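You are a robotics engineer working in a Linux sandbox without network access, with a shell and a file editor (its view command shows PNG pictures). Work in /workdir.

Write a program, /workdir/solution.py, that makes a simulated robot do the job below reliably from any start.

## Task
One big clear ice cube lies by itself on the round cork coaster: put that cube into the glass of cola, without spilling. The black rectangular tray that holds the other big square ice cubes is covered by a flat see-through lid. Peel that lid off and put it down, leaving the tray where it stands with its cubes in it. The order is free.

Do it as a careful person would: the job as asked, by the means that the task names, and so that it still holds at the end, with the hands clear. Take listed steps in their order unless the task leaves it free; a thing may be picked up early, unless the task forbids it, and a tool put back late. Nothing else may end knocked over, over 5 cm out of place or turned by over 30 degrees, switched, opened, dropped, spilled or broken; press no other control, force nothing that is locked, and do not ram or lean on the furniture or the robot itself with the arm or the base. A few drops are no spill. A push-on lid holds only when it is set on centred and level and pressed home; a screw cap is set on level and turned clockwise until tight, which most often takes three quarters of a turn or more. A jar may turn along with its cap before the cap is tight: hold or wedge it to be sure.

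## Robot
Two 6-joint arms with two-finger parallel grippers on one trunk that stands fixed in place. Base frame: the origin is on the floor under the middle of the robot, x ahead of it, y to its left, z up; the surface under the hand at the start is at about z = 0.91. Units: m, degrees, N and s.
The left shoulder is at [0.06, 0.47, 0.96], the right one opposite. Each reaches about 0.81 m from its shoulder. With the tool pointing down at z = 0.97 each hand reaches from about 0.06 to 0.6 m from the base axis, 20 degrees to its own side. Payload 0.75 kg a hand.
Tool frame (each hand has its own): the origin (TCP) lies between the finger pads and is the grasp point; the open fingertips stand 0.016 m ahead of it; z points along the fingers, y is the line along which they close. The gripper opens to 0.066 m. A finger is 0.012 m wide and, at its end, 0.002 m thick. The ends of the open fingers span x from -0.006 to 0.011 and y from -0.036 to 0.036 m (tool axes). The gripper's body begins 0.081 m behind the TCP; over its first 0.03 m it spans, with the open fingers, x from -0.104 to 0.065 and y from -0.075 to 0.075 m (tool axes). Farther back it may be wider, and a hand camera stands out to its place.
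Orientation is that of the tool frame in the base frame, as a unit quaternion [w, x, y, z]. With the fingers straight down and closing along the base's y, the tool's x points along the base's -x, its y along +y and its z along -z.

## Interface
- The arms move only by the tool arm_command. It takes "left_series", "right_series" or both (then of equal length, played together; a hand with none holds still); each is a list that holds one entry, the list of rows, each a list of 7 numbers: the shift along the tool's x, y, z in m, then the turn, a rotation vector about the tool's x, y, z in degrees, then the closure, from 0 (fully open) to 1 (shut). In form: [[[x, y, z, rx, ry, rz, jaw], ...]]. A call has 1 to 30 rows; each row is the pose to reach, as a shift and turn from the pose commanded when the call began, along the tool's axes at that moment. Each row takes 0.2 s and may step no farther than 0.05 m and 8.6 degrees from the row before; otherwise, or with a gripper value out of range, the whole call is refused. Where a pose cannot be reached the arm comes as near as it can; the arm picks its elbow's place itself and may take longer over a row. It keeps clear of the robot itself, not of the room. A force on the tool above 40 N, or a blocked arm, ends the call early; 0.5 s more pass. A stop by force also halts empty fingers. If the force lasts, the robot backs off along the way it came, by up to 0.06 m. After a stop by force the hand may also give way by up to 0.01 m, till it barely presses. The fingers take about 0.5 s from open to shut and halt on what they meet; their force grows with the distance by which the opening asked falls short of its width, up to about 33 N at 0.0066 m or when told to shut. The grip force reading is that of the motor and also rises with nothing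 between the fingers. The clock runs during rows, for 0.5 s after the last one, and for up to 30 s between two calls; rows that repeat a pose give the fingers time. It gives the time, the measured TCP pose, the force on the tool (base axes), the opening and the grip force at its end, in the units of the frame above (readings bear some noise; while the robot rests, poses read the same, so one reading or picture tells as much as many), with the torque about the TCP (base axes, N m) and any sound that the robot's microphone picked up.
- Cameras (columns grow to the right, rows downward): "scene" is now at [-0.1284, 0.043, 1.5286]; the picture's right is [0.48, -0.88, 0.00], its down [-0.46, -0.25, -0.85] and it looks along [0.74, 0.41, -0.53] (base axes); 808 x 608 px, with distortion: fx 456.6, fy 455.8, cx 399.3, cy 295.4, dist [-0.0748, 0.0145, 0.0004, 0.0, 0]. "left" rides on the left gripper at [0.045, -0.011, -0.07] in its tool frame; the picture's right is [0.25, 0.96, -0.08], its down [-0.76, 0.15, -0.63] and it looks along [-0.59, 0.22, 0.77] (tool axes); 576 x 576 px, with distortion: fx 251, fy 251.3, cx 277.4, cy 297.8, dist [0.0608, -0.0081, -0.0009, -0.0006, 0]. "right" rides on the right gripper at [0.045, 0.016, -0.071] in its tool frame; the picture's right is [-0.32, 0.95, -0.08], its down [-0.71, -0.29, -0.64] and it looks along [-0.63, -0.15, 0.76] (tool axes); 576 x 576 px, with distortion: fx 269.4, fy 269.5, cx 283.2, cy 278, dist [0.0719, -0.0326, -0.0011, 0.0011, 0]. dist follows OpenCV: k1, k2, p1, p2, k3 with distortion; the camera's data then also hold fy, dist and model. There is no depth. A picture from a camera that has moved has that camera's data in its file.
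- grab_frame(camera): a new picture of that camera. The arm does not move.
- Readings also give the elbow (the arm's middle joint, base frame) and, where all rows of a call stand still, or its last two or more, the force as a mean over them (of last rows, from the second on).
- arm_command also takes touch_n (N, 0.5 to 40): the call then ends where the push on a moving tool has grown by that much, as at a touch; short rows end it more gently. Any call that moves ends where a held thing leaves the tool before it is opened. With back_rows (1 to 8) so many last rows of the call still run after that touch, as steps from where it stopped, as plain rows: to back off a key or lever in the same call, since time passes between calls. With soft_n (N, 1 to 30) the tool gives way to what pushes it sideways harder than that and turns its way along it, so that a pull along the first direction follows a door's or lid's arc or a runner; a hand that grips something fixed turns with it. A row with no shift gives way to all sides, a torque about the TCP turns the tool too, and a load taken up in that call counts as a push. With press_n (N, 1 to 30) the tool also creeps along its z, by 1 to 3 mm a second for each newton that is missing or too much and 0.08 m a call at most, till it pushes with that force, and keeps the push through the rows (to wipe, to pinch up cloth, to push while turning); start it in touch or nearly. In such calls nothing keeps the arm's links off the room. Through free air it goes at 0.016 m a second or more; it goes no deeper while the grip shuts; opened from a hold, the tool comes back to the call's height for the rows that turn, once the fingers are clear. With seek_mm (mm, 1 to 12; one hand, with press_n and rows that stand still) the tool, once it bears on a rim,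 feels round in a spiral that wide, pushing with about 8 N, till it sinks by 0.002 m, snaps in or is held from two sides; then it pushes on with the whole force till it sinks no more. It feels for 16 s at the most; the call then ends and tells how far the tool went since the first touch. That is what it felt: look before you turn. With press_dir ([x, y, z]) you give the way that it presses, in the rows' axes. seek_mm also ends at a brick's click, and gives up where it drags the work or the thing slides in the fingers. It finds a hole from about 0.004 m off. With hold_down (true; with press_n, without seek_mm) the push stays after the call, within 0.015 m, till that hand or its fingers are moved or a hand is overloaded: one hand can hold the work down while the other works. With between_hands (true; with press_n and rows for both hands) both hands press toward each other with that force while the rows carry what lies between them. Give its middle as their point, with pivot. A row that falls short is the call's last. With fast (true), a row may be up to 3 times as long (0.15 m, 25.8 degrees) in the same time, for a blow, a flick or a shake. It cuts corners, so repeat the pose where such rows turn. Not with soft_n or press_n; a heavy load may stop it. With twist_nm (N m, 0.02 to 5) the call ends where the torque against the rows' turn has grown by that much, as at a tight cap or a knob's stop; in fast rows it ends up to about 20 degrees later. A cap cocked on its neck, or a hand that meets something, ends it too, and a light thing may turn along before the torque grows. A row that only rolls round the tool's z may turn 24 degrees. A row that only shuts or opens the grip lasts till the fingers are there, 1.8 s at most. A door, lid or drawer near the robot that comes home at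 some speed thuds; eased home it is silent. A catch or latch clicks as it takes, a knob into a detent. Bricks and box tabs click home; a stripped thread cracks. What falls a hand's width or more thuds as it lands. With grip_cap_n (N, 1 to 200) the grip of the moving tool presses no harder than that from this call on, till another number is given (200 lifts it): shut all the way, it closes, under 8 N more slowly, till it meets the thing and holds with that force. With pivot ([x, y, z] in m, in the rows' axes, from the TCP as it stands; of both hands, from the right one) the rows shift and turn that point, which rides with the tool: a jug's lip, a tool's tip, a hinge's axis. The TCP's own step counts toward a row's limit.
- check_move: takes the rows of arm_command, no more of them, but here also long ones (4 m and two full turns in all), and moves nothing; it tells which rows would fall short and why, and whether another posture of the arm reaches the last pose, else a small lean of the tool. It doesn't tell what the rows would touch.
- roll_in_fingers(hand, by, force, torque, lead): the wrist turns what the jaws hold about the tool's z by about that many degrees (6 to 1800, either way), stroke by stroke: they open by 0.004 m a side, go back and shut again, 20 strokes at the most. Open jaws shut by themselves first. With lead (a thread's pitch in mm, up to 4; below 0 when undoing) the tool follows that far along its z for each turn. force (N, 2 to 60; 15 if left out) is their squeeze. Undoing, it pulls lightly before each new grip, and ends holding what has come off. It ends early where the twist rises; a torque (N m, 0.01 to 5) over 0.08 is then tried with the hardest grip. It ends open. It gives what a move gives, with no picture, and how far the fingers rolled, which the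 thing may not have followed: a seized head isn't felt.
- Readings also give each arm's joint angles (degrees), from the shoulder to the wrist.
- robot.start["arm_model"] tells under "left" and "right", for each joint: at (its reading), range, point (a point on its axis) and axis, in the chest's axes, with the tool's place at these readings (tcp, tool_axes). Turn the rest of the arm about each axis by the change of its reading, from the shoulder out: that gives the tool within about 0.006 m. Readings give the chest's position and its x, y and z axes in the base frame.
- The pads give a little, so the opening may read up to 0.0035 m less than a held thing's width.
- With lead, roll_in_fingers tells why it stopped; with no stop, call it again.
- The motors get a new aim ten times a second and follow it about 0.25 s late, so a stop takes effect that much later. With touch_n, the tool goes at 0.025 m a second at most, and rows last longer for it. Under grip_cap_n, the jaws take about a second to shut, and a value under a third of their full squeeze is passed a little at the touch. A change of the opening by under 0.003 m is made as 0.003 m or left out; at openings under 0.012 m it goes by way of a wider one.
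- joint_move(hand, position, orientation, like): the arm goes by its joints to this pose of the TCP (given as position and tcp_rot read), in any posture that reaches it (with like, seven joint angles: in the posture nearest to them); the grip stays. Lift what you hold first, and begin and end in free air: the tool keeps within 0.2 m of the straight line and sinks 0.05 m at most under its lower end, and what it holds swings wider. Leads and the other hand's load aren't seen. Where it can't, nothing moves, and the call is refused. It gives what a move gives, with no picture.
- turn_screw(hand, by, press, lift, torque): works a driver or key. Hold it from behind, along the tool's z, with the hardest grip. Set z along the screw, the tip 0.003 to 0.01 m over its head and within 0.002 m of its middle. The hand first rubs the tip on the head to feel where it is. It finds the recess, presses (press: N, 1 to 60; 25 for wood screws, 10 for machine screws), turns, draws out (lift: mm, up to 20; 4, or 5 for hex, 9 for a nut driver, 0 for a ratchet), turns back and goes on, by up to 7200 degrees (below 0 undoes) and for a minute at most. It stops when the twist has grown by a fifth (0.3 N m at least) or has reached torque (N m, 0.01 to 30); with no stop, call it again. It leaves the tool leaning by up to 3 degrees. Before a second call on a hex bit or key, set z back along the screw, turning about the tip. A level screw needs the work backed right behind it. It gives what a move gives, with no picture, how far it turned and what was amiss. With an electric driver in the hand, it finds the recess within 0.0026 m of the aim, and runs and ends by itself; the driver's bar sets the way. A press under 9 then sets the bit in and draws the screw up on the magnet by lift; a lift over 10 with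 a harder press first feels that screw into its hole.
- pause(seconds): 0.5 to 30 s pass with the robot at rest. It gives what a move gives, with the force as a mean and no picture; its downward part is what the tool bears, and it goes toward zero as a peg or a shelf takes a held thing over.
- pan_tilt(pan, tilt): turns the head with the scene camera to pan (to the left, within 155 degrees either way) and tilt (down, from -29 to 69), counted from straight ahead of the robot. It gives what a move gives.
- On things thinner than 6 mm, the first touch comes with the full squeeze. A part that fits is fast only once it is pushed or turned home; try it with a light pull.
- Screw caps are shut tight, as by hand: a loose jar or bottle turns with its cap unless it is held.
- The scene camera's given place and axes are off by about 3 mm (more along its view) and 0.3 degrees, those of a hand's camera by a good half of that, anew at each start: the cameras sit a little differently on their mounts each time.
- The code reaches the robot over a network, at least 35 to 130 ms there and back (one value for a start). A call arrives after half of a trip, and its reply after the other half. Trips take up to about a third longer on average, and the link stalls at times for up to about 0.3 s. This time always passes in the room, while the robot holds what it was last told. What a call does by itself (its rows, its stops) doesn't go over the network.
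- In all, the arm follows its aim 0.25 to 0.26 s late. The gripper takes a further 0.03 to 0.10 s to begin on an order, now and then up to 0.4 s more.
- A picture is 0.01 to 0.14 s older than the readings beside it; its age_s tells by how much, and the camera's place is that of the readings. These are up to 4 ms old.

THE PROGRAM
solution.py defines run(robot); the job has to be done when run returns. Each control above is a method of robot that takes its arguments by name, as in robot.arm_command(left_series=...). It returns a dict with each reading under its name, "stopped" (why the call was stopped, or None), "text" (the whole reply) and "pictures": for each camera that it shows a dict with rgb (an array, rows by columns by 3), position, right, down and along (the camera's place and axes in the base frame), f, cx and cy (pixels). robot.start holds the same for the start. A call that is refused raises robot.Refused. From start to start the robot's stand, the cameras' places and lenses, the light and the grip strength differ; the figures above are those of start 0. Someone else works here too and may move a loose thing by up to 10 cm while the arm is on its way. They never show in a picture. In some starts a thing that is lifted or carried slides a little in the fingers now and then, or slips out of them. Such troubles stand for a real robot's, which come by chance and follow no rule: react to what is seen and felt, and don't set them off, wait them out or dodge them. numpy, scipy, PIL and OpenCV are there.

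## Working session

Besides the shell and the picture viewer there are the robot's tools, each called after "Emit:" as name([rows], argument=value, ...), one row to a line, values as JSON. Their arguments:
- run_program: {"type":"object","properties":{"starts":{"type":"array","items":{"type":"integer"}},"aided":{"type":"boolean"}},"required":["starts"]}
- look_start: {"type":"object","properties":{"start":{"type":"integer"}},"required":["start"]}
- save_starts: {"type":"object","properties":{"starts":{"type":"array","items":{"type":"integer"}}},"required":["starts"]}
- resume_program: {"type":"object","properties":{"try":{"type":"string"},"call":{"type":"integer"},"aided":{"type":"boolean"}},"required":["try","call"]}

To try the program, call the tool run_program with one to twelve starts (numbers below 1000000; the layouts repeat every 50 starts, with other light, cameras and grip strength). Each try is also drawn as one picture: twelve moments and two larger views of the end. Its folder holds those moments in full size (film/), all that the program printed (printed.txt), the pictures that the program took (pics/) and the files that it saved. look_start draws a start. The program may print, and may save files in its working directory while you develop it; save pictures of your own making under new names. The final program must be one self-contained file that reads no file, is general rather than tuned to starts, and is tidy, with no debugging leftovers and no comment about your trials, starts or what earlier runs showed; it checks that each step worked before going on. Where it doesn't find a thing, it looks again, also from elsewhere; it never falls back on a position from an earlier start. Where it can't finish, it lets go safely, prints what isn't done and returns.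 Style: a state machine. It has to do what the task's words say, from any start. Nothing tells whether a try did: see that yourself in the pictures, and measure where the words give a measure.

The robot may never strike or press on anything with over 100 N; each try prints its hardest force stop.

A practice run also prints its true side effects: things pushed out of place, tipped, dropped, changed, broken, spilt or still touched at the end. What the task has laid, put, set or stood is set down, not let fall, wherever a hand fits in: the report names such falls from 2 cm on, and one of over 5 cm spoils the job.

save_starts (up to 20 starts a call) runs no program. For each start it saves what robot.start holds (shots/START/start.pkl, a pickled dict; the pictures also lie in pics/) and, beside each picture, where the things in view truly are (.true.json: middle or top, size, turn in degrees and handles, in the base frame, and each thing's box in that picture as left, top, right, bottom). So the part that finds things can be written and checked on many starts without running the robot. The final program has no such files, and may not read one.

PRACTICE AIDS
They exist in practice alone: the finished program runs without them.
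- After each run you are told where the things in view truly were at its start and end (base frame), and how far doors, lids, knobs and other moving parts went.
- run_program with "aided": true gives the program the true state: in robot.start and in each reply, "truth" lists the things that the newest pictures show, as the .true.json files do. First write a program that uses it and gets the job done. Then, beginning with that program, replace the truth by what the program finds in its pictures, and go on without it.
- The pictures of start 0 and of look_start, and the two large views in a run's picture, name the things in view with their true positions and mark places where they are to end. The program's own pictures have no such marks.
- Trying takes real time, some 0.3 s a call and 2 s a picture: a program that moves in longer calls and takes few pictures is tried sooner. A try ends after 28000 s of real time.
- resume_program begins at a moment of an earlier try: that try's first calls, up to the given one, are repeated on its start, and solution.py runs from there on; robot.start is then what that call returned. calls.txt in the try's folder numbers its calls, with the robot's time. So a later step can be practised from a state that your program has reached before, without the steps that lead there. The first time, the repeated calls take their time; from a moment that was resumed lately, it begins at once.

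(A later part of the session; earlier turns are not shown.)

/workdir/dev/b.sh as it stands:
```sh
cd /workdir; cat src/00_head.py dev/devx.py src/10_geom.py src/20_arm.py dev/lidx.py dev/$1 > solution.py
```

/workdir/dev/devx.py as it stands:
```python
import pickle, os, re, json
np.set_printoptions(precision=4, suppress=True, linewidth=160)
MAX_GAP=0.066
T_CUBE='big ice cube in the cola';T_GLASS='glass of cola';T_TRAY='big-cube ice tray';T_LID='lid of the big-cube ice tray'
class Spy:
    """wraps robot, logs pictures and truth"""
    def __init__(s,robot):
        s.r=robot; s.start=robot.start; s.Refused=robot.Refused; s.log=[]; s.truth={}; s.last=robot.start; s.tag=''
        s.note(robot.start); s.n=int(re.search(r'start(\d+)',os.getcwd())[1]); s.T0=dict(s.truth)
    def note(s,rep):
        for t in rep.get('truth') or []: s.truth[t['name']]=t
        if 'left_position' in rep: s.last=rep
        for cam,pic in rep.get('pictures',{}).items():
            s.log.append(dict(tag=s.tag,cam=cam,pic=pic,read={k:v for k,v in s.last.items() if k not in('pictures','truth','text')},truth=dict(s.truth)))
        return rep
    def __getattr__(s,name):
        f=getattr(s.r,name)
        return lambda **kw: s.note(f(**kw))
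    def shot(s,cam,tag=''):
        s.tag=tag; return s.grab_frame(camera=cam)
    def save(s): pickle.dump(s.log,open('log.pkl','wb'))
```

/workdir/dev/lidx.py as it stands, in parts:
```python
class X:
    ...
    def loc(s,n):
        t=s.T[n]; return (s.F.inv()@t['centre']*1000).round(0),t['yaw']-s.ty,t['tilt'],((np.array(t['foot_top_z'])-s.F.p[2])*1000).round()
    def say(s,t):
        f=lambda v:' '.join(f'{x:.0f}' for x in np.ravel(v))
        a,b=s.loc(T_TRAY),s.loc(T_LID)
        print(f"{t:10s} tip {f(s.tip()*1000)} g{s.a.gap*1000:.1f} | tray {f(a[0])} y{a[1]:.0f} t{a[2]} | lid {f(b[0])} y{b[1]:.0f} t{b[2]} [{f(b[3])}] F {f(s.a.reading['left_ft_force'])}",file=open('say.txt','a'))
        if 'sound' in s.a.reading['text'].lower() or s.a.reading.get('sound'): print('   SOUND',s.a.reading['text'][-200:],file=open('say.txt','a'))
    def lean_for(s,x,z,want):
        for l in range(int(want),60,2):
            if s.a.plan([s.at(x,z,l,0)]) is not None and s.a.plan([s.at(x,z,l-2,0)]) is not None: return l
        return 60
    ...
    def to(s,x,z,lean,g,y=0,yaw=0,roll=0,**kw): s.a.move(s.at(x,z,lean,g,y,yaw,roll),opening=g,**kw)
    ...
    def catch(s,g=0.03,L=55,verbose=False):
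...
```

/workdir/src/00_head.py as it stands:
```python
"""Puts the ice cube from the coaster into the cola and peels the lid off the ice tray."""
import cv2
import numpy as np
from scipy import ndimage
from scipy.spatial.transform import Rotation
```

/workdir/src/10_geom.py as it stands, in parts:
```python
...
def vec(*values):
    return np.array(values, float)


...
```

Emit:
run_program(starts=[1,2,4,9,12,25], aided=true)

```text
start 1: the program ran to its end; ended at 72 s after 41 calls; force stops 0; side effects: cube tray lid is still touched; picture: runs/015_start1/film.png
truly, at the start (base frame, m): big ice cube in the cola middle [0.433, 0.095, 0.931], turned -89.0 degrees; glass of cola middle [0.446, 0.54, 0.951], turned -75.0 degrees; big-cube ice tray middle [0.53, 0.319, 0.931], turned 6.0 degrees; lid of the big-cube ice tray middle [0.53, 0.319, 0.955], turned 6.0 degrees; kitchen scale tare button middle [0.66, -0.557, 0.924], slid to -0.0 (shut 0.0, open 0.002); coaster middle [0.433, 0.095, 0.908], turned -89.0 degrees
truly, at the end (base frame, m): big ice cube in the cola middle [0.433, 0.095, 0.931], turned -89.0 degrees; glass of cola middle [0.446, 0.54, 0.951], turned -75.0 degrees; big-cube ice tray middle [0.511, 0.318, 0.931], turned 1.0 degrees; lid of the big-cube ice tray middle [0.548, 0.32, 0.99], turned 0.0 degrees; big ice cube middle [0.51, 0.292, 0.931], turned 1.0 degrees; big ice cube middle [0.51, 0.343, 0.931], turned 1.0 degrees; big ice cube middle [0.562, 0.293, 0.931], turned 1.0 degrees; big ice cube middle [0.561, 0.344, 0.931], turned 1.0 degrees; big ice cube middle [0.459, 0.292, 0.931], turned 1.0 degrees; coaster middle [0.433, 0.095, 0.908], turned -89.0 degrees; domed top of the ice ball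 mould middle [0.672, 0.105, 0.946], turned -57.0 degrees; sliver of ice middle [0.716, 0.128, 0.944], turned -61.0 degrees; ice ball mould middle [0.672, 0.105, 0.918], turned -57.0 degrees; top drawer unit drawer middle [0.517, 0.107, 0.775], slid to 0.0 (shut 0.0, open 0.475); left unit drawer middle [0.465, 0.637, 0.775], slid to 0.0 (shut 0.0, open 0.475); kitchen scale tare button middle [0.66, -0.557, 0.924], slid to -0.0 (shut 0.0, open 0.002)
truly, parts that move: kitchen scale tare button slides from 0 (shut) to 2 (open) mm: -0 at the start, -0 to -0 on the way, -0 at the end; top drawer unit drawer slides from 0 (shut) to 475 (open) mm: 0 at the start, 0 to 0 on the way, 0 at the end; left unit drawer slides from 0 (shut) to 475 (open) mm: 0 at the start, 0 to 0 on the way, 0 at the end; second drawer unit drawer slides from 0 (shut) to 475 (open) mm: 0 at the start, 0 to 0 on the way, 0 at the end

start 2: the program ran to its end; ended at 57 s after 36 calls; force stops 1, the hardest at 40 N; side effects: cube tray lid is still touched; picture: runs/015_start2/film.png
truly, at the start (base frame, m): big ice cube in the cola middle [0.468, -0.108, 0.932], turned -96.0 degrees; glass of cola middle [0.51, 0.31, 0.952], turned -91.0 degrees; big-cube ice tray middle [0.573, 0.093, 0.931], turned 0.0 degrees; lid of the big-cube ice tray middle [0.573, 0.093, 0.956], turned 0.0 degrees; lid of the spare ice tray middle [0.664, -0.427, 0.956], turned -86.0 degrees; spare ice tray middle [0.664, -0.427, 0.931], turned -86.0 degrees; coaster middle [0.468, -0.108, 0.909], turned -96.0 degrees
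truly, at the end (base frame, m): big ice cube in the cola middle [0.468, -0.108, 0.932], turned -96.0 degrees; glass of cola middle [0.51, 0.31, 0.952], turned -91.0 degrees; big-cube ice tray middle [0.57, 0.094, 0.932], turned 1.0 degrees; lid of the big-cube ice tray middle [0.574, 0.094, 0.991], turned 1.0 degrees; big ice cube middle [0.519, 0.068, 0.933], turned 1.0 degrees; big ice cube middle [0.571, 0.12, 0.932], turned 1.0 degrees; big ice cube middle [0.572, 0.069, 0.932], turned 1.0 degrees; coaster middle [0.468, -0.108, 0.909], turned -96.0 degrees; domed top of the ice ball mould middle [0.694, -0.134, 0.946], turned -62.0 degrees; ice ball mould middle [0.694, -0.134, 0.919], turned -62.0 degrees; top drawer unit drawer middle [0.54, -0.117, 0.775], slid to 0.0 (shut 0.0, open 0.475); left unit drawer middle [0.539, 0.415, 0.775], slid to 0.0 (shut 0.0, open 0.475); lid of the spare ice tray middle [0.664, -0.427, 0.956], turned -86.0 degrees; spare ice tray middle [0.664, -0.427, 0.931], turned -86.0 degrees; second drawer unit drawer middle [0.54, -0.117, 0.632], slid to 0.0 (shut 0.0, open 0.475)
truly, parts that move: top drawer unit drawer slides from 0 (shut) to 475 (open) mm: 0 at the start, 0 to 0 on the way, 0 at the end; left unit drawer slides from 0 (shut) to 475 (open) mm: 0 at the start, 0 to 0 on the way, 0 at the end; second drawer unit drawer slides from 0 (shut) to 475 (open) mm: 0 at the start, 0 to 0 on the way, 0 at the end

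start 4: the program ran to its end; ended at 67 s after 41 calls; force stops 0; side effects: cube tray lid is still touched; picture: runs/015_start4/film.png
truly, at the start (base frame, m): big ice cube in the cola middle [0.392, 0.182, 0.927], turned -90.0 degrees; glass of cola middle [0.458, 0.618, 0.947], turned -82.0 degrees; big-cube ice tray middle [0.508, 0.388, 0.926], turned 3.0 degrees; lid of the big-cube ice tray middle [0.508, 0.388, 0.951], turned 3.0 degrees; coaster middle [0.392, 0.182, 0.904], turned -90.0 degrees; kitchen scale tare button middle [0.591, -0.494, 0.92], slid to -0.0 (shut 0.0, open 0.002); kitchen scale middle [0.674, -0.435, 0.91], turned -87.0 degrees
truly, at the end (base frame, m): big ice cube in the cola middle [0.392, 0.182, 0.927], turned -90.0 degrees; glass of cola middle [0.458, 0.618, 0.947], turned -82.0 degrees; big-cube ice tray middle [0.5, 0.387, 0.926], turned 5.0 degrees; lid of the big-cube ice tray middle [0.529, 0.39, 0.991], turned 3.0 degrees; big ice cube middle [0.497, 0.412, 0.926], turned 5.0 degrees; big ice cube middle [0.501, 0.362, 0.926], turned 5.0 degrees; big ice cube middle [0.45, 0.358, 0.926], turned 5.0 degrees; big ice cube middle [0.548, 0.416, 0.926], turned 5.0 degrees; big ice cube middle [0.552, 0.366, 0.926], turned 5.0 degrees; coaster middle [0.392, 0.182, 0.904], turned -90.0 degrees; domed top of the ice ball mould middle [0.639, 0.167, 0.941], turned -60.0 degrees; ice ball mould middle [0.639, 0.167, 0.913], turned -60.0 degrees; top drawer unit drawer middle [0.484, 0.177, 0.77], slid to 0.0 (shut 0.0, open 0.475); kitchen scale tare button middle [0.591, -0.494, 0.92], slid to -0.0 (shut 0.0, open 0.002); left unit drawer middle [0.461, 0.709, 0.77], slid to 0.0 (shut 0.0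, open 0.475); kitchen scale middle [0.674, -0.435, 0.91], turned -87.0 degrees
truly, parts that move: kitchen scale tare button slides from 0 (shut) to 2 (open) mm: -0 at the start, -0 to -0 on the way, -0 at the end; top drawer unit drawer slides from 0 (shut) to 475 (open) mm: 0 at the start, 0 to 0 on the way, 0 at the end; left unit drawer slides from 0 (shut) to 475 (open) mm: 0 at the start, 0 to 0 on the way, 0 at the end; second drawer unit drawer slides from 0 (shut) to 475 (open) mm: 0 at the start, 0 to 0 on the way, 0 at the end

start 9: the program ran to its end; ended at 72 s after 42 calls; force stops 0; side effects: cube tray lid is still touched; picture: runs/015_start9/film.png
truly, at the start (base frame, m): big ice cube in the cola middle [0.399, -0.02, 0.933], turned -76.0 degrees; glass of cola middle [0.471, 0.366, 0.953], turned -79.0 degrees; big-cube ice tray middle [0.504, 0.173, 0.932], turned 2.0 degrees; lid of the big-cube ice tray middle [0.504, 0.173, 0.957], turned 2.0 degrees; lid of the spare ice tray middle [0.61, -0.344, 0.957], turned -84.0 degrees; spare ice tray middle [0.61, -0.344, 0.932], turned -84.0 degrees; kitchen scale tare button middle [0.576, -0.71, 0.926], slid to -0.0 (shut 0.0, open 0.002); coaster middle [0.399, -0.02, 0.91], turned -76.0 degrees; right unit drawer middle [0.495, -0.57, 0.776], slid to 0.0 (shut 0.0, open 0.475)
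truly, at the end (base frame, m): big ice cube in the cola middle [0.399, -0.02, 0.933], turned -76.0 degrees; glass of cola middle [0.471, 0.366, 0.953], turned -79.0 degrees; big-cube ice tray middle [0.48, 0.164, 0.932], turned -2.0 degrees; lid of the big-cube ice tray middle [0.516, 0.164, 0.991], turned -3.0 degrees; big ice cube middle [0.479, 0.189, 0.932], turned -2.0 degrees; big ice cube middle [0.478, 0.138, 0.932], turned -2.0 degrees; big ice cube middle [0.531, 0.188, 0.932], turned -2.0 degrees; big ice cube middle [0.529, 0.137, 0.932], turned -2.0 degrees; big ice cube middle [0.426, 0.14, 0.932], turned -2.0 degrees; coaster middle [0.399, -0.02, 0.91], turned -76.0 degrees; domed top of the ice ball mould middle [0.632, -0.05, 0.947], turned -61.0 degrees; ice ball mould middle [0.632, -0.05, 0.92], turned -61.0 degrees; top drawer unit drawer middle [0.478, -0.038, 0.776], slid to 0.0 (shut 0.0, open 0.475); lid of the spare ice tray middle [0.61, -0.344, 0.957], turned -84.0 degrees; spare ice tray middle [0.61, -0.344, 0.932], turned -84.0 degrees; left unit drawer middle [0.461, 0.494, 0.776], slid to 0.0 (shut 0.0, open 0.475)
truly, parts that move: kitchen scale tare button slides from 0 (shut) to 2 (open) mm: -0 at the start, -0 to -0 on the way, -0 at the end; right unit drawer slides from 0 (shut) to 475 (open) mm: 0 at the start, 0 to 0 on the way, 0 at the end; top drawer unit drawer slides from 0 (shut) to 475 (open) mm: 0 at the start, 0 to 0 on the way, 0 at the end; left unit drawer slides from 0 (shut) to 475 (open) mm: 0 at the start, 0 to 0 on the way, 0 at the end; second drawer unit drawer slides from 0 (shut) to 475 (open) mm: 0 at the start, 0 to 0 on the way, 0 at the end

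start 12: the program ran to its end; ended at 83 s after 43 calls; force stops 0; side effects: cube tray lid is still touched; picture: runs/015_start12/film.png
truly, at the start (base frame, m): big ice cube in the cola middle [0.495, 0.106, 0.942], turned -69.0 degrees; glass of cola middle [0.541, 0.52, 0.961], turned -71.0 degrees; big-cube ice tray middle [0.592, 0.327, 0.941], turned 5.0 degrees; lid of the big-cube ice tray middle [0.592, 0.327, 0.965], turned 5.0 degrees; coaster middle [0.495, 0.106, 0.918], turned -69.0 degrees
truly, at the end (base frame, m): big ice cube in the cola middle [0.495, 0.106, 0.942], turned -69.0 degrees; glass of cola middle [0.541, 0.52, 0.961], turned -71.0 degrees; big-cube ice tray middle [0.579, 0.331, 0.941], turned 5.0 degrees; lid of the big-cube ice tray middle [0.611, 0.333, 0.994], turned 7.0 degrees; big ice cube middle [0.58, 0.305, 0.941], turned 5.0 degrees; big ice cube middle [0.575, 0.356, 0.941], turned 5.0 degrees; big ice cube middle [0.529, 0.301, 0.941], turned 5.0 degrees; big ice cube middle [0.631, 0.31, 0.941], turned 5.0 degrees; big ice cube middle [0.627, 0.36, 0.941], turned 5.0 degrees; coaster middle [0.495, 0.106, 0.918], turned -69.0 degrees; domed top of the ice ball mould middle [0.733, 0.112, 0.956], turned -57.0 degrees; ice ball mould middle [0.733, 0.112, 0.928], turned -57.0 degrees; top drawer unit drawer middle [0.579, 0.115, 0.785], slid to 0.0 (shut 0.0, open 0.475); left unit drawer middle [0.529, 0.645, 0.785], slid to 0.0 (shut 0.0, open 0.475)
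truly, parts that move: top drawer unit drawer slides from 0 (shut) to 475 (open) mm: 0 at the start, 0 to 0 on the way, 0 at the end; left unit drawer slides from 0 (shut) to 475 (open) mm: 0 at the start, 0 to 0 on the way, 0 at the end; second drawer unit drawer slides from 0 (shut) to 475 (open) mm: 0 at the start, 0 to 0 on the way, 0 at the end

start 25: the program ran to its end; ended at 50 s after 30 calls; force stops 0; side effects: cube tray lid is still touched; picture: runs/015_start25/film.png
truly, at the start (base frame, m): big ice cube in the cola middle [0.381, 0.125, 0.933], turned -76.0 degrees; glass of cola middle [0.419, 0.517, 0.953], turned -105.0 degrees; big-cube ice tray middle [0.489, 0.319, 0.932], turned 2.0 degrees; lid of the big-cube ice tray middle [0.489, 0.319, 0.957], turned 2.0 degrees; coaster middle [0.381, 0.125, 0.91], turned -76.0 degrees; kitchen scale tare button middle [0.568, -0.564, 0.926], slid to -0.0 (shut 0.0, open 0.002); kitchen scale middle [0.652, -0.506, 0.916], turned -88.0 degrees; right unit drawer middle [0.486, -0.424, 0.776], slid to 0.0 (shut 0.0, open 0.475)
truly, at the end (base frame, m): big ice cube in the cola middle [0.381, 0.125, 0.933], turned -76.0 degrees; glass of cola middle [0.419, 0.517, 0.953], turned -105.0 degrees; big-cube ice tray middle [0.489, 0.321, 0.932], turned 0.0 degrees; lid of the big-cube ice tray middle [0.495, 0.321, 0.991], turned 0.0 degrees; big ice cube middle [0.49, 0.346, 0.932], turned 0.0 degrees; big ice cube middle [0.49, 0.295, 0.932], turned 0.0 degrees; big ice cube middle [0.438, 0.295, 0.932], turned 0.0 degrees; coaster middle [0.381, 0.125, 0.91], turned -76.0 degrees; domed top of the ice ball mould middle [0.618, 0.096, 0.947], turned -60.0 degrees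; ice ball mould middle [0.618, 0.096, 0.919], turned -60.0 degrees; sliver of ice middle [0.664, 0.117, 0.945], turned -64.0 degrees; top drawer unit drawer middle [0.464, 0.107, 0.776], slid to 0.0 (shut 0.0, open 0.475); kitchen scale tare button middle [0.568, -0.564, 0.926], slid to -0.0 (shut 0.0, open 0.002); left unit drawer middle [0.443, 0.639, 0.776], slid to 0.0 (shut 0.0, open 0.475); kitchen scale middle [0.652, -0.506, 0.916], turned -88.0 degrees; right unit drawer middle [0.486, -0.424, 0.776], slid to 0.0 (shut 0.0, open 0.475)
truly, parts that move: kitchen scale tare button slides from 0 (shut) to 2 (open) mm: -0 at the start, -0 to -0 on the way, -0 at the end; right unit drawer slides from 0 (shut) to 475 (open) mm: 0 at the start, 0 to 0 on the way, 0 at the end; top drawer unit drawer slides from 0 (shut) to 475 (open) mm: 0 at the start, 0 to 0 on the way, 0 at the end; left unit drawer slides from 0 (shut) to 475 (open) mm: 0 at the start, 0 to 0 on the way, 0 at the end; second drawer unit drawer slides from 0 (shut) to 475 (open) mm: 0 at the start, 0 to 0 on the way, 0 at the end
```

```bash
cd /workdir && for n in 1 2 4 9 12 25; do echo == $n; grep -v '^rise' runs/015_start$n/say.txt | sed 's/ F .*//' | tail -n +3; done; grep '^rise' runs/015_start2/say.txt;  grep '^rise' runs/015_start4/say.txt
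```

```text
== 1
shut       tip -66 -0 14 g2.2 | tray -1 2 -25 y-1 t0 | lid 1 2 13 y-1 t0 [-4 30]
a35 55 L55 tip -59 0 30 g2.2 | tray -2 3 -25 y-1 t0 | lid 1 3 21 y-1 t0 [-4 46]
a50 56 L40 tip -50 2 40 g2.1 | tray -1 3 -25 y-2 t0 | lid 2 3 28 y-2 t1 [-5 62]
a65 57 L25 tip -38 2 46 g2.1 | tray -1 2 -25 y-3 t0 | lid 3 2 32 y-3 t1 [-5 70]
a80 57 L10 tip -24 2 52 g2.1 | tray 1 1 -23 y-4 t2 | lid 5 0 36 y-4 t3 [-5 78]
a85 58 L10 tip -19 2 54 g2.1 | tray 2 1 -21 y-4 t3 | lid 6 1 37 y-4 t4 [-5 80]
a85 61 L10 tip -18 2 58 g2.1 | tray 3 1 -19 y-5 t5 | lid 9 1 39 y-5 t7 [-6 84]
a85 64 L10 tip -20 1 58 g2.1 | tray 3 1 -18 y-5 t6 | lid 9 1 39 y-5 t7 [-6 84]
a85 67 L10 tip -20 2 61 g2.1 | tray 4 1 -16 y-5 t7 | lid 11 1 40 y-5 t9 [-6 86]
a85 70 L10 tip -19 1 64 g2.1 | tray 6 0 -13 y-5 t10 | lid 14 1 41 y-5 t11 [-7 90]
a85 73 L10 tip -20 2 66 g2.1 | tray 6 1 -11 y-5 t12 | lid 15 0 42 y-5 t13 [-7 92]
a85 76 L10 tip -20 2 71 g2.1 | tray 4 1 -7 y-5 t15 | lid 14 1 44 y-5 t16 [-8 96]
a85 79 L10 tip -20 1 75 g2.1 | tray 2 1 -4 y-5 t17 | lid 13 -0 46 y-5 t19 [-9 100]
a85 82 L10 tip -21 1 76 g2.1 | tray 1 1 -3 y-5 t18 | lid 12 -0 46 y-5 t20 [-9 102]
a85 85 L10 tip -21 1 80 g2.1 | tray -2 0 0 y-5 t20 | lid 11 -1 48 y-5 t22 [-10 106]
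a85 88 L10 tip -20 0 83 g2.2 | tray -19 1 -25 y-5 t0 | lid 18 -1 33 y-6 t53 [-42 108]
== 2
shut       tip -65 0 13 g1.7 | tray 1 1 -25 y0 t0 | lid 4 1 15 y0 t0 [-4 34]
a35 55 L55 tip -60 1 28 g1.7 | tray -1 2 -25 y1 t0 | lid 2 2 23 y1 t1 [-5 50]
a50 56 L40 tip -48 2 37 g1.7 | tray -3 2 -25 y1 t0 | lid 0 2 30 y1 t2 [-6 66]
the left arm was stopped: stopped in row 8 (left hand): the force on the tool passed its limit at 40 N (the readings are from after the stop); the commanded pose is now the measured one tip -39 2 42 g1.7 | tray -3 1 -24 y1 t1 | lid 1 1 34 y1 t2 [-5 74]
== 4
shut       tip -65 -0 16 g1.9 | tray -1 1 -25 y0 t0 | lid 2 1 14 y0 t0 [-4 32]
a35 55 L55 tip -59 0 30 g1.9 | tray -2 1 -25 y0 t0 | lid 1 1 21 y0 t0 [-4 46]
a50 56 L40 tip -51 0 40 g1.9 | tray -2 0 -25 y1 t0 | lid 1 1 29 y1 t1 [-5 63]
a65 57 L25 tip -39 -1 48 g1.9 | tray -2 0 -24 y1 t0 | lid 1 -0 34 y1 t1 [-5 73]
a80 57 L10 tip -26 -1 51 g1.9 | tray -1 -1 -23 y2 t1 | lid 3 -0 36 y2 t2 [-5 77]
a85 58 L10 tip -21 -1 54 g1.9 | tray -1 -1 -21 y2 t3 | lid 4 -0 37 y2 t3 [-5 81]
a85 61 L10 tip -21 -1 59 g1.9 | tray 1 -1 -17 y2 t6 | lid 8 -0 40 y2 t6 [-6 85]
a85 64 L10 tip -20 -1 60 g1.9 | tray 2 -0 -16 y2 t6 | lid 8 -0 40 y2 t7 [-6 87]
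a85 67 L10 tip -20 -1 64 g1.9 | tray 3 -0 -14 y1 t9 | lid 11 -1 42 y1 t10 [-6 91]
a85 70 L10 tip -20 -0 65 g1.9 | tray 4 -0 -14 y1 t9 | lid 11 -1 42 y1 t10 [-7 91]
a85 73 L10 tip -20 -1 67 g1.9 | tray 5 -0 -11 y1 t11 | lid 13 0 43 y1 t12 [-7 93]
a85 76 L10 tip -21 -0 69 g1.9 | tray 6 -0 -9 y1 t12 | lid 15 0 44 y1 t13 [-7 95]
a85 79 L10 tip -21 -0 72 g1.9 | tray 5 1 -7 y1 t14 | lid 15 0 45 y1 t15 [-8 99]
a85 82 L10 tip -21 0 75 g1.9 | tray 3 1 -6 y1 t15 | lid 14 0 46 y1 t17 [-8 101]
a85 85 L10 tip -21 0 86 g1.9 | tray -8 -1 -25 y2 t0 | lid 21 1 39 y0 t48 [-32 111]
== 9
shut       tip -64 1 14 g1.9 | tray 0 1 -25 y0 t0 | lid 3 1 15 y0 t0 [-4 33]
a35 55 L55 tip -59 1 26 g1.9 | tray 0 1 -25 y0 t0 | lid 3 1 21 y0 t0 [-4 45]
a50 56 L40 tip -48 5 38 g1.9 | tray -1 1 -25 y-1 t0 | lid 3 1 28 y-1 t1 [-5 61]
a65 57 L25 tip -39 2 45 g1.9 | tray -5 -5 -23 y-2 t1 | lid -1 -5 34 y-2 t2 [-5 73]
a80 57 L10 tip -23 1 50 g1.9 | tray -2 -7 -20 y-2 t4 | lid 3 -7 38 y-2 t6 [-5 83]
a85 58 L10 tip -20 1 51 g1.9 | tray -1 -7 -19 y-3 t5 | lid 4 -7 39 y-3 t6 [-6 83]
a85 61 L10 tip -19 1 55 g1.9 | tray -0 -7 -16 y-3 t7 | lid 6 -7 41 y-3 t8 [-6 87]
a85 64 L10 tip -19 2 58 g1.9 | tray 1 -7 -14 y-3 t9 | lid 9 -7 42 y-3 t10 [-6 91]
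a85 67 L10 tip -20 1 59 g1.9 | tray 2 -7 -12 y-3 t10 | lid 10 -7 42 y-3 t12 [-7 93]
a85 70 L10 tip -19 1 62 g1.9 | tray 3 -8 -10 y-3 t12 | lid 12 -8 44 y-3 t14 [-7 95]
a85 73 L10 tip -19 1 62 g1.9 | tray 3 -8 -10 y-3 t12 | lid 12 -8 44 y-3 t14 [-7 95]
a85 76 L10 tip -20 1 66 g1.9 | tray 1 -8 -6 y-3 t15 | lid 11 -8 45 y-3 t17 [-8 99]
a85 79 L10 tip -20 1 71 g1.9 | tray -1 -8 -2 y-3 t18 | lid 10 -8 47 y-3 t20 [-9 103]
a85 82 L10 tip -21 1 73 g1.9 | tray -3 -8 0 y-4 t20 | lid 9 -8 48 y-4 t22 [-10 107]
a85 85 L10 tip -21 0 76 g1.9 | tray -6 -9 2 y-4 t22 | lid 7 -9 49 y-4 t24 [-10 109]
a85 88 L10 tip -22 0 79 g1.9 | tray -24 -8 -25 y-4 t0 | lid 12 -9 33 y-5 t55 [-43 111]
== 12
shut       tip -65 1 15 g1.9 | tray 0 2 -25 y0 t0 | lid 3 2 14 y0 t0 [-4 32]
a35 55 L55 tip -58 0 30 g1.9 | tray 0 2 -25 y0 t0 | lid 3 2 21 y0 t1 [-4 46]
a50 56 L40 tip -50 -2 40 g1.9 | tray 0 2 -25 y0 t0 | lid 3 2 28 y0 t1 [-4 60]
a65 57 L25 tip -39 -3 47 g1.9 | tray 0 2 -25 y0 t0 | lid 3 2 33 y0 t1 [-4 70]
a80 57 L10 tip -25 -4 51 g1.9 | tray 0 2 -25 y0 t1 | lid 4 2 36 y0 t2 [-5 76]
a85 58 L10 tip -20 -4 52 g1.9 | tray 0 2 -23 y0 t2 | lid 5 2 36 y0 t3 [-5 78]
a85 61 L10 tip -20 -3 55 g1.9 | tray 1 2 -21 y0 t3 | lid 6 2 38 y0 t4 [-5 80]
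a85 64 L10 tip -20 -3 58 g1.9 | tray 2 2 -19 y0 t5 | lid 8 2 38 y0 t6 [-5 83]
a85 67 L10 tip -21 -3 61 g1.9 | tray 4 2 -16 y0 t7 | lid 11 2 40 y0 t8 [-6 86]
a85 70 L10 tip -21 -3 62 g1.9 | tray 4 3 -16 y0 t7 | lid 11 2 40 y0 t8 [-6 87]
a85 73 L10 tip -21 -3 65 g1.9 | tray 6 2 -12 y0 t10 | lid 14 3 42 y0 t11 [-6 91]
a85 76 L10 tip -21 -3 67 g1.9 | tray 6 2 -11 y0 t11 | lid 15 3 42 y0 t12 [-7 92]
a85 79 L10 tip -21 -2 70 g1.9 | tray 5 4 -8 y0 t13 | lid 15 4 44 y0 t14 [-7 95]
a85 82 L10 tip -21 -2 73 g1.9 | tray 4 4 -5 y0 t15 | lid 14 4 44 y0 t17 [-8 98]
a85 85 L10 tip -21 -1 77 g1.9 | tray 1 4 -2 y1 t18 | lid 13 4 46 y1 t20 [-9 102]
a85 88 L10 tip -21 -1 78 g1.9 | tray 0 4 -2 y1 t18 | lid 11 4 46 y1 t20 [-8 103]
a85 88 L10 tip -21 -1 78 g1.9 | tray -2 4 -5 y1 t16 | lid 9 4 48 y1 t20 [-8 103]
a85 88 L10 tip -21 -1 80 g1.9 | tray -13 5 -25 y0 t0 | lid 19 4 28 y2 t57 [-49 105]
== 25
shut       tip -66 -0 15 g2.3 | tray 0 1 -24 y-1 t0 | lid 2 1 13 y-1 t0 [-4 31]
a35 55 L55 tip -59 -0 30 g2.3 | tray 0 1 -25 y-1 t0 | lid 3 1 21 y-1 t0 [-4 46]
a50 56 L40 tip -50 1 42 g1.9 | tray 0 2 -25 y-2 t0 | lid 4 2 27 y-2 t3 [-7 62]
a65 57 L25 tip -38 3 51 g1.9 | tray 0 2 -25 y-2 t0 | lid 6 1 30 y-2 t8 [-13 75]
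a80 57 L10 tip -24 3 56 g1.9 | tray 0 2 -25 y-2 t0 | lid 6 2 33 y-2 t10 [-14 81]
rise       tip -83 -6 -12 g30.4 | tray 1 0 -25 y0 t0 | lid 1 0 -1 y0 t0 [-4 2] F 6 -11 -5
rise       tip -84 -5 -11 g30.2 | tray 1 0 -25 y0 t0 | lid 1 0 -1 y0 t0 [-4 2] F -3 -0 -9
rise       tip -83 -4 -7 g30.0 | tray 1 0 -25 y0 t0 | lid 1 0 -1 y0 t0 [-4 2] F -2 1 -9
rise       tip -84 -4 -6 g30.2 | tray 1 0 -25 y0 t0 | lid 1 0 -1 y0 t0 [-4 2] F -2 1 -10
rise       tip -83 -3 -4 g30.2 | tray 1 0 -25 y0 t0 | lid 1 0 0 y0 t0 [-4 4] F -2 0 -11
rise       tip -83 -2 -4 g30.2 | tray 1 0 -25 y0 t0 | lid 1 0 0 y0 t0 [-4 4] F -1 0 -13
rise       tip -83 -2 -3 g30.2 | tray 1 0 -24 y0 t1 | lid 1 0 1 y0 t1 [-4 5] F -1 -0 -13
rise       tip -83 -2 -0 g30.2 | tray 2 0 -23 y0 t1 | lid 2 0 2 y0 t1 [-4 7] F 0 -0 -12
rise       tip -82 -2 3 g30.2 | tray 2 0 -21 y0 t2 | lid 3 0 3 y0 t2 [-4 10] F 2 -2 -12
rise       tip -82 -1 6 g30.2 | tray 3 0 -20 y0 t3 | lid 4 0 4 y0 t3 [-4 12] F 1 1 -12
rise       tip -82 -1 9 g30.2 | tray 3 0 -19 y0 t4 | lid 5 0 5 y0 t4 [-4 15] F 0 -0 -12
rise       tip -82 -1 12 g30.2 | tray 4 0 -19 y0 t5 | lid 6 0 6 y0 t5 [-5 17] F 0 0 -14
rise       tip -81 -1 14 g30.2 | tray 4 1 -18 y0 t6 | lid 7 0 7 y0 t6 [-5 19] F 0 1 -12
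rise       tip -81 -2 25 g30.0 | tray 4 0 -25 y0 t0 | lid 6 0 13 y0 t0 [-4 29] F 3 -4 -8
rise       tip -80 -0 -11 g30.0 | tray 1 -0 -25 y0 t0 | lid 1 -0 -1 y0 t0 [-4 2] F 1 1 -8
rise       tip -80 -1 -8 g30.0 | tray 1 -0 -25 y0 t0 | lid 1 -0 -1 y0 t0 [-4 2] F -0 0 -8
rise       tip -80 -1 -6 g30.2 | tray 1 -0 -25 y0 t0 | lid 1 -0 -1 y0 t0 [-4 2] F -2 1 -10
rise       tip -80 -2 -5 g30.5 | tray 1 -0 -25 y0 t0 | lid 1 -0 0 y0 t0 [-4 3] F 0 1 -8
rise       tip -80 -1 -3 g30.2 | tray 1 -0 -24 y0 t0 | lid 1 -0 0 y0 t0 [-4 5] F 2 1 -11
rise       tip -81 -1 -0 g30.2 | tray 2 -0 -23 y0 t1 | lid 2 -0 1 y0 t1 [-4 7] F 2 1 -11
rise       tip -80 -1 3 g30.2 | tray 2 -0 -22 y0 t2 | lid 3 1 3 y0 t2 [-4 9] F 1 -0 -11
rise       tip -81 -1 6 g30.2 | tray 3 1 -21 y0 t3 | lid 4 1 4 y0 t3 [-4 12] F 2 0 -10
rise       tip -80 -1 12 g30.0 | tray 3 1 -25 y-1 t0 | lid 3 1 7 y-1 t0 [-4 19] F 2 1 -9
```

```bash
cd /workdir/dev && cat > e14.py <<'EOF'
def run(robot):
    s=X(robot); a=s.a
    try:
        s.catch()
        s.to(-.067,.010,55,.03,step=.003); s.say('in')
        s.to(-.066,.016,55,0,rest=4); s.say('shut')
        h=vec(-.013,0)
        for th,r in [(35,.055),(50,.056),(65,.057),(80,.057)]+[(85,r) for r in np.arange(.058,.09,.002)]:
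            t=np.radians(th); x,z=h[0]-r*np.cos(t),h[1]+r*np.sin(t); l=s.lean_for(x,z,max(10,90-th))
            s.to(x,z,l,0,step=.004 if r<.0575 else .001); s.say(f'a{th} {r*1000:.0f} L{l}')
            if s.loc(T_TRAY)[2]>=4 or s.loc(T_LID)[2]-s.loc(T_TRAY)[2]>8: break
        for i in range(20):
            if s.loc(T_LID)[2]-s.loc(T_TRAY)[2]>8: break
            a.reading=s.r.pause(seconds=4); s.say(f"t{a.reading['time']}")
        for z in np.arange(z+.005,.16,.008):
            s.to(x,z,s.lean_for(x,z,l),0,step=.004); s.say('up')
    except Setback as e: s.say(str(e))
    finally: s.r.save()
EOF
sh b.sh e14.py
```

```text
(no output)
```

Emit:
run_program(starts=[1,9,25], aided=true)

```text
start 1: the program ran to its end; ended at 88 s after 49 calls; force stops 0; side effects: cube tray was pushed out of place; cube tray lid is still touched; picture: runs/016_start1/film.png
truly, at the start (base frame, m): big ice cube in the cola middle [0.433, 0.095, 0.931], turned -89.0 degrees; glass of cola middle [0.446, 0.54, 0.951], turned -75.0 degrees; big-cube ice tray middle [0.53, 0.319, 0.931], turned 6.0 degrees; lid of the big-cube ice tray middle [0.53, 0.319, 0.955], turned 6.0 degrees; kitchen scale tare button middle [0.66, -0.557, 0.924], slid to -0.0 (shut 0.0, open 0.002); coaster middle [0.433, 0.095, 0.908], turned -89.0 degrees
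truly, at the end (base frame, m): big ice cube in the cola middle [0.433, 0.095, 0.931], turned -89.0 degrees; glass of cola middle [0.446, 0.54, 0.951], turned -75.0 degrees; big-cube ice tray middle [0.513, 0.319, 0.947], turned 0.0 degrees; lid of the big-cube ice tray middle [0.548, 0.32, 1.061], turned -2.0 degrees; big ice cube middle [0.562, 0.343, 0.957], turned 0.0 degrees; big ice cube middle [0.562, 0.292, 0.957], turned 0.0 degrees; big ice cube middle [0.511, 0.294, 0.947], turned 0.0 degrees; big ice cube middle [0.512, 0.344, 0.946], turned 0.0 degrees; big ice cube middle [0.461, 0.294, 0.936], turned 0.0 degrees; floor of the far left cell of the big-cube ice tra middle [0.468, 0.344, 0.913], slid to -0.0 (shut 0.0, open 0.03); domed top of the ice ball mould middle [0.672, 0.105, 0.946], turned -57.0 degrees; coaster middle [0.433, 0.095, 0.908], turned -89.0 degrees; sliver of ice middle [0.716, 0.128, 0.944], turned -61.0 degrees; ice ball mould middle [0.672, 0.105, 0.918], turned -57.0 degrees; top drawer unit drawer middle [0.517, 0.107, 0.775], slid to 0.0 (shut 0.0, open 0.475); kitchen scale tare button middle [0.66, -0.557, 0.924], slid to -0.0 (shut 0.0, open 0.002)
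truly, parts that move: kitchen scale tare button slides from 0 (shut) to 2 (open) mm: -0 at the start, -0 to -0 on the way, -0 at the end; top drawer unit drawer slides from 0 (shut) to 475 (open) mm: 0 at the start, 0 to 0 on the way, 0 at the end; left unit drawer slides from 0 (shut) to 475 (open) mm: 0 at the start, 0 to 0 on the way, 0 at the end; second drawer unit drawer slides from 0 (shut) to 475 (open) mm: 0 at the start, 0 to 0 on the way, 0 at the end; floor of the far left cell of the big-cube ice tra slides from 0 (shut) to 30 (open) mm: -0 at the start, -0 to -0 on the way, -0 at the end

start 9: the program ran to its end; ended at 66 s after 43 calls; force stops 0; side effects: cube tray was pushed out of place; cube tray lid is still touched; picture: runs/016_start9/film.png
truly, at the start (base frame, m): big ice cube in the cola middle [0.399, -0.02, 0.933], turned -76.0 degrees; glass of cola middle [0.471, 0.366, 0.953], turned -79.0 degrees; big-cube ice tray middle [0.504, 0.173, 0.932], turned 2.0 degrees; lid of the big-cube ice tray middle [0.504, 0.173, 0.957], turned 2.0 degrees; lid of the spare ice tray middle [0.61, -0.344, 0.957], turned -84.0 degrees; spare ice tray middle [0.61, -0.344, 0.932], turned -84.0 degrees; kitchen scale tare button middle [0.576, -0.71, 0.926], slid to -0.0 (shut 0.0, open 0.002); coaster middle [0.399, -0.02, 0.91], turned -76.0 degrees; right unit drawer middle [0.495, -0.57, 0.776], slid to 0.0 (shut 0.0, open 0.475)
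truly, at the end (base frame, m): big ice cube in the cola middle [0.399, -0.02, 0.933], turned -76.0 degrees; glass of cola middle [0.471, 0.366, 0.953], turned -79.0 degrees; big-cube ice tray middle [0.467, 0.169, 0.946], turned 0.0 degrees; lid of the big-cube ice tray middle [0.502, 0.168, 1.056], turned 0.0 degrees; big ice cube middle [0.517, 0.195, 0.955], turned 0.0 degrees; big ice cube middle [0.466, 0.195, 0.946], turned 0.0 degrees; big ice cube middle [0.517, 0.144, 0.955], turned 0.0 degrees; big ice cube middle [0.466, 0.144, 0.946], turned 0.0 degrees; big ice cube middle [0.415, 0.143, 0.937], turned 0.0 degrees; floor of the far left cell of the big-cube ice tra middle [0.421, 0.194, 0.913], slid to -0.0 (shut 0.0, open 0.03); coaster middle [0.399, -0.02, 0.91], turned -76.0 degrees; domed top of the ice ball mould middle [0.632, -0.05, 0.947], turned -61.0 degrees; ice ball mould middle [0.632, -0.05, 0.92], turned -61.0 degrees; lid of the spare ice tray middle [0.61, -0.344, 0.957], turned -84.0 degrees; spare ice tray middle [0.61, -0.344, 0.932], turned -84.0 degrees; top drawer unit drawer middle [0.478, -0.038, 0.776], slid to 0.0 (shut 0.0, open 0.475)
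truly, parts that move: kitchen scale tare button slides from 0 (shut) to 2 (open) mm: -0 at the start, -0 to -0 on the way, -0 at the end; right unit drawer slides from 0 (shut) to 475 (open) mm: 0 at the start, 0 to 0 on the way, 0 at the end; top drawer unit drawer slides from 0 (shut) to 475 (open) mm: 0 at the start, 0 to 0 on the way, 0 at the end; left unit drawer slides from 0 (shut) to 475 (open) mm: 0 at the start, 0 to 0 on the way, 0 at the end; second drawer unit drawer slides from 0 (shut) to 475 (open) mm: 0 at the start, 0 to 0 on the way, 0 at the end; floor of the far left cell of the big-cube ice tra slides from 0 (shut) to 30 (open) mm: -0 at the start, -0 to -0 on the way, -0 at the end

start 25: the program ran to its end; ended at 87 s after 47 calls; force stops 0; side effects: cube tray was pushed out of place; cube tray lid is still touched; picture: runs/016_start25/film.png
truly, at the start (base frame, m): big ice cube in the cola middle [0.381, 0.125, 0.933], turned -76.0 degrees; glass of cola middle [0.419, 0.517, 0.953], turned -105.0 degrees; big-cube ice tray middle [0.489, 0.319, 0.932], turned 2.0 degrees; lid of the big-cube ice tray middle [0.489, 0.319, 0.957], turned 2.0 degrees; coaster middle [0.381, 0.125, 0.91], turned -76.0 degrees; kitchen scale tare button middle [0.568, -0.564, 0.926], slid to -0.0 (shut 0.0, open 0.002); kitchen scale middle [0.652, -0.506, 0.916], turned -88.0 degrees; right unit drawer middle [0.486, -0.424, 0.776], slid to 0.0 (shut 0.0, open 0.475)
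truly, at the end (base frame, m): big ice cube in the cola middle [0.381, 0.125, 0.933], turned -76.0 degrees; glass of cola middle [0.419, 0.517, 0.953], turned -105.0 degrees; big-cube ice tray middle [0.465, 0.316, 0.945], turned -3.0 degrees; lid of the big-cube ice tray middle [0.5, 0.316, 1.055], turned -3.0 degrees; big ice cube middle [0.516, 0.339, 0.954], turned -3.0 degrees; big ice cube middle [0.514, 0.288, 0.954], turned -3.0 degrees; big ice cube middle [0.465, 0.342, 0.945], turned -3.0 degrees; big ice cube middle [0.463, 0.291, 0.945], turned -3.0 degrees; big ice cube middle [0.412, 0.293, 0.936], turned -3.0 degrees; floor of the far left cell of the big-cube ice tra middle [0.42, 0.344, 0.913], slid to -0.0 (shut 0.0, open 0.03); coaster middle [0.381, 0.125, 0.91], turned -76.0 degrees; domed top of the ice ball mould middle [0.618, 0.096, 0.947], turned -60.0 degrees; sliver of ice middle [0.664, 0.117, 0.945], turned -64.0 degrees; ice ball mould middle [0.618, 0.096, 0.919], turned -60.0 degrees; kitchen scale tare button middle [0.568, -0.564, 0.926], slid to -0.0 (shut 0.0, open 0.002); top drawer unit drawer middle [0.464, 0.107, 0.776], slid to 0.0 (shut 0.0, open 0.475)
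truly, parts that move: kitchen scale tare button slides from 0 (shut) to 2 (open) mm: -0 at the start, -0 to -0 on the way, -0 at the end; right unit drawer slides from 0 (shut) to 475 (open) mm: 0 at the start, 0 to 0 on the way, 0 at the end; top drawer unit drawer slides from 0 (shut) to 475 (open) mm: 0 at the start, 0 to 0 on the way, 0 at the end; left unit drawer slides from 0 (shut) to 475 (open) mm: 0 at the start, 0 to 0 on the way, 0 at the end; second drawer unit drawer slides from 0 (shut) to 475 (open) mm: 0 at the start, 0 to 0 on the way, 0 at the end; floor of the far left cell of the big-cube ice tra slides from 0 (shut) to 30 (open) mm: -0 at the start, -0 to -0 on the way, -0 at the end
```

```bash
cd /workdir && for n in 1 9 25; do echo == $n; grep -v '^rise' runs/016_start$n/say.txt | tail -n +4; done
```

```text
== 1
a35 55 L55 tip -59 0 29 g2.0 | tray 2 3 -25 y-2 t0 | lid 5 2 20 y-2 t0 [-4 45] F 2 -1 -11
a50 56 L40 tip -50 2 39 g1.9 | tray 2 3 -25 y-3 t0 | lid 6 2 28 y-3 t1 [-5 62] F -11 7 -6
a65 57 L25 tip -39 2 46 g1.9 | tray 3 2 -24 y-4 t0 | lid 6 1 33 y-4 t1 [-5 72] F -15 7 -10
a80 57 L10 tip -25 2 52 g1.9 | tray 4 1 -22 y-5 t3 | lid 9 1 37 y-5 t4 [-6 80] F -20 7 -10
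a85 58 L10 tip -20 1 54 g1.9 | tray 6 0 -20 y-5 t4 | lid 10 -0 38 y-5 t5 [-6 82] F -19 7 -9
t58.2      tip -20 1 54 g1.9 | tray 6 0 -21 y-5 t3 | lid 11 -0 38 y-5 t5 [-6 82] F -19 7 -10
t62.8      tip -20 1 54 g1.9 | tray 6 0 -21 y-5 t3 | lid 11 -0 38 y-5 t4 [-6 82] F -21 7 -10
t67.4      tip -18 1 56 g1.9 | tray 5 0 -25 y-5 t0 | lid 17 -1 28 y-5 t22 [-27 84] F -15 5 -5
up         tip -19 1 60 g1.9 | tray 5 0 -25 y-5 t0 | lid 20 -1 26 y-5 t30 [-34 88] F -14 5 -6
up         tip -18 1 66 g1.9 | tray 4 -0 -25 y-5 t0 | lid 26 -1 24 y-6 t43 [-45 94] F -17 7 -11
up         tip -19 1 72 g1.9 | tray -9 1 -24 y-5 t1 | lid 20 -0 24 y-6 t53 [-51 100] F -20 8 -12
up         tip -19 1 80 g1.9 | tray -16 2 -19 y-6 t1 | lid 19 0 28 y-7 t62 [-50 106] F -17 6 -13
up         tip -19 0 87 g1.9 | tray -16 2 -14 y-6 t2 | lid 19 0 34 y-7 t64 [-44 114] F -20 7 -15
up         tip -19 1 96 g1.9 | tray -15 2 -8 y-6 t5 | lid 20 -0 42 y-7 t65 [-37 122] F -21 6 -16
up         tip -19 0 104 g1.9 | tray -14 1 -2 y-6 t8 | lid 20 -0 51 y-7 t65 [-28 132] F -22 7 -17
up         tip -18 0 113 g2.0 | tray -9 1 -25 y-6 t0 | lid 23 -1 66 y-7 t55 [-10 140] F -16 6 -12
up         tip -18 0 123 g2.0 | tray -11 1 -22 y-6 t3 | lid 23 -1 76 y-7 t56 [1 150] F -19 7 -16
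up         tip -18 -0 132 g2.0 | tray -12 1 -19 y-6 t5 | lid 22 -2 82 y-7 t57 [7 158] F -9 3 -6
up         tip -18 0 140 g2.0 | tray -14 1 -16 y-6 t7 | lid 20 -2 90 y-7 t58 [13 166] F -20 7 -15
up         tip -18 -1 148 g2.0 | tray -15 1 -13 y-6 t10 | lid 19 -2 98 y-7 t60 [19 174] F -21 8 -18
up         tip -19 -0 156 g2.0 | tray -17 2 -10 y-6 t12 | lid 18 -1 104 y-8 t61 [26 182] F -21 7 -18
== 9
a35 55 L55 tip -59 1 26 g1.9 | tray 0 1 -25 y-1 t0 | lid 3 2 21 y-1 t0 [-4 45] F 2 1 -12
a50 56 L40 tip -48 4 39 g1.9 | tray 0 1 -25 y-1 t0 | lid 5 1 28 y-1 t3 [-7 63] F -13 16 -6
a65 57 L25 tip -37 4 50 g1.9 | tray -2 -3 -25 y-2 t0 | lid 4 -3 32 y-2 t13 [-16 79] F -16 14 -7
up         tip -37 4 54 g1.9 | tray -2 -3 -25 y-2 t0 | lid 5 -3 33 y-2 t16 [-17 83] F -10 10 -6
up         tip -36 4 62 g1.9 | tray -2 -3 -25 y-2 t0 | lid 9 -3 37 y-2 t24 [-18 91] F -10 9 -10
up         tip -36 4 69 g1.9 | tray -2 -3 -25 y-2 t0 | lid 13 -3 39 y-2 t34 [-20 99] F -7 8 -10
up         tip -36 5 78 g1.9 | tray -2 -3 -25 y-2 t0 | lid 13 -3 45 y-3 t38 [-17 107] F -10 11 -10
up         tip -37 3 85 g2.2 | tray -5 -4 -25 y-2 t0 | lid 11 -4 48 y-2 t38 [-14 111] F -12 12 -10
up         tip -35 2 93 g2.2 | tray -8 -4 -25 y-2 t0 | lid 12 -4 54 y-2 t42 [-11 119] F -14 15 -13
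up         tip -36 3 100 g2.2 | tray -16 -2 -25 y-2 t0 | lid 8 -3 58 y-2 t46 [-8 125] F -13 18 -14
up         tip -37 3 106 g2.2 | tray -22 -3 -25 y-2 t0 | lid 5 -4 62 y-2 t49 [-7 131] F -14 15 -15
up         tip -36 2 116 g2.2 | tray -31 -3 -23 y-2 t1 | lid 2 -4 69 y-2 t54 [-4 141] F -12 13 -12
up         tip -37 3 123 g2.2 | tray -32 -3 -20 y-2 t3 | lid 1 -4 77 y-2 t55 [3 149] F -15 17 -16
up         tip -37 3 131 g2.2 | tray -34 -3 -18 y-2 t5 | lid -1 -4 83 y-2 t56 [10 157] F -16 17 -16
up         tip -38 3 138 g2.2 | tray -35 -3 -15 y-2 t8 | lid -2 -4 91 y-2 t57 [16 165] F -15 17 -16
up         tip -37 2 148 g2.2 | tray -37 -3 -12 y-2 t10 | lid -2 -5 99 y-2 t59 [23 174] F -17 17 -18
== 25
a35 55 L55 tip -59 -1 29 g2.3 | tray -1 1 -25 y-1 t0 | lid 2 1 21 y-1 t0 [-4 46] F 1 -4 -11
a50 56 L40 tip -50 2 40 g2.3 | tray 0 2 -25 y-2 t0 | lid 3 2 28 y-2 t1 [-5 61] F -10 7 -7
a65 57 L25 tip -39 2 48 g2.3 | tray -1 0 -25 y-3 t0 | lid 2 -0 33 y-3 t1 [-5 71] F -14 7 -9
a80 57 L10 tip -25 2 52 g2.3 | tray -0 -1 -23 y-4 t1 | lid 4 -1 36 y-4 t2 [-5 77] F -18 7 -10
a85 58 L10 tip -21 2 54 g2.3 | tray 1 -1 -22 y-4 t2 | lid 5 -1 37 y-4 t3 [-4 79] F -17 7 -10
a85 60 L10 tip -20 1 58 g2.3 | tray 2 -1 -19 y-4 t5 | lid 8 -1 39 y-4 t6 [-5 83] F -17 7 -12
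t57.9      tip -20 1 58 g2.3 | tray 2 -1 -20 y-4 t4 | lid 8 -1 39 y-4 t6 [-5 83] F -17 6 -11
t62.5      tip -20 1 58 g2.3 | tray 2 -1 -20 y-4 t4 | lid 8 -1 39 y-4 t6 [-5 83] F -3 0 -2
t67.2      tip -20 1 58 g2.3 | tray 1 -1 -25 y-4 t0 | lid 13 -2 27 y-4 t23 [-27 83] F -3 1 -1
up         tip -19 1 62 g2.3 | tray 1 -1 -25 y-4 t0 | lid 16 -3 26 y-4 t30 [-34 87] F -8 4 -8
up         tip -19 1 70 g2.3 | tray -5 -1 -25 y-4 t0 | lid 17 -2 24 y-5 t42 [-44 95] F -10 4 -11
up         tip -20 1 76 g2.3 | tray -19 -0 -24 y-4 t1 | lid 11 -1 25 y-5 t54 [-50 101] F -12 5 -13
up         tip -20 1 83 g2.3 | tray -26 -0 -20 y-4 t1 | lid 11 -1 29 y-5 t63 [-50 109] F -12 6 -12
up         tip -20 1 90 g2.3 | tray -22 -0 -16 y-4 t6 | lid 12 -1 35 y-5 t63 [-43 115] F -17 7 -16
up         tip -20 1 98 g2.3 | tray -22 -0 -10 y-4 t9 | lid 11 -1 43 y-5 t64 [-35 123] F -17 8 -15
up         tip -19 1 110 g2.3 | tray -17 -1 -25 y-4 t0 | lid 14 -2 58 y-5 t58 [-18 135] F -13 6 -10
up         tip -19 0 119 g2.3 | tray -17 -1 -23 y-4 t1 | lid 16 -3 68 y-5 t57 [-6 143] F -15 6 -13
up         tip -18 0 126 g2.3 | tray -19 -1 -21 y-4 t3 | lid 15 -3 75 y-5 t58 [0 151] F -16 6 -13
up         tip -18 -0 134 g2.3 | tray -20 -2 -19 y-4 t5 | lid 14 -3 83 y-5 t58 [7 159] F -15 6 -15
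up         tip -19 -1 142 g2.3 | tray -22 -2 -16 y-4 t7 | lid 12 -3 91 y-5 t58 [14 167] F -16 6 -15
up         tip -19 -1 150 g2.3 | tray -24 -2 -13 y-5 t10 | lid 11 -3 97 y-5 t60 [20 174] F -18 6 -15
```

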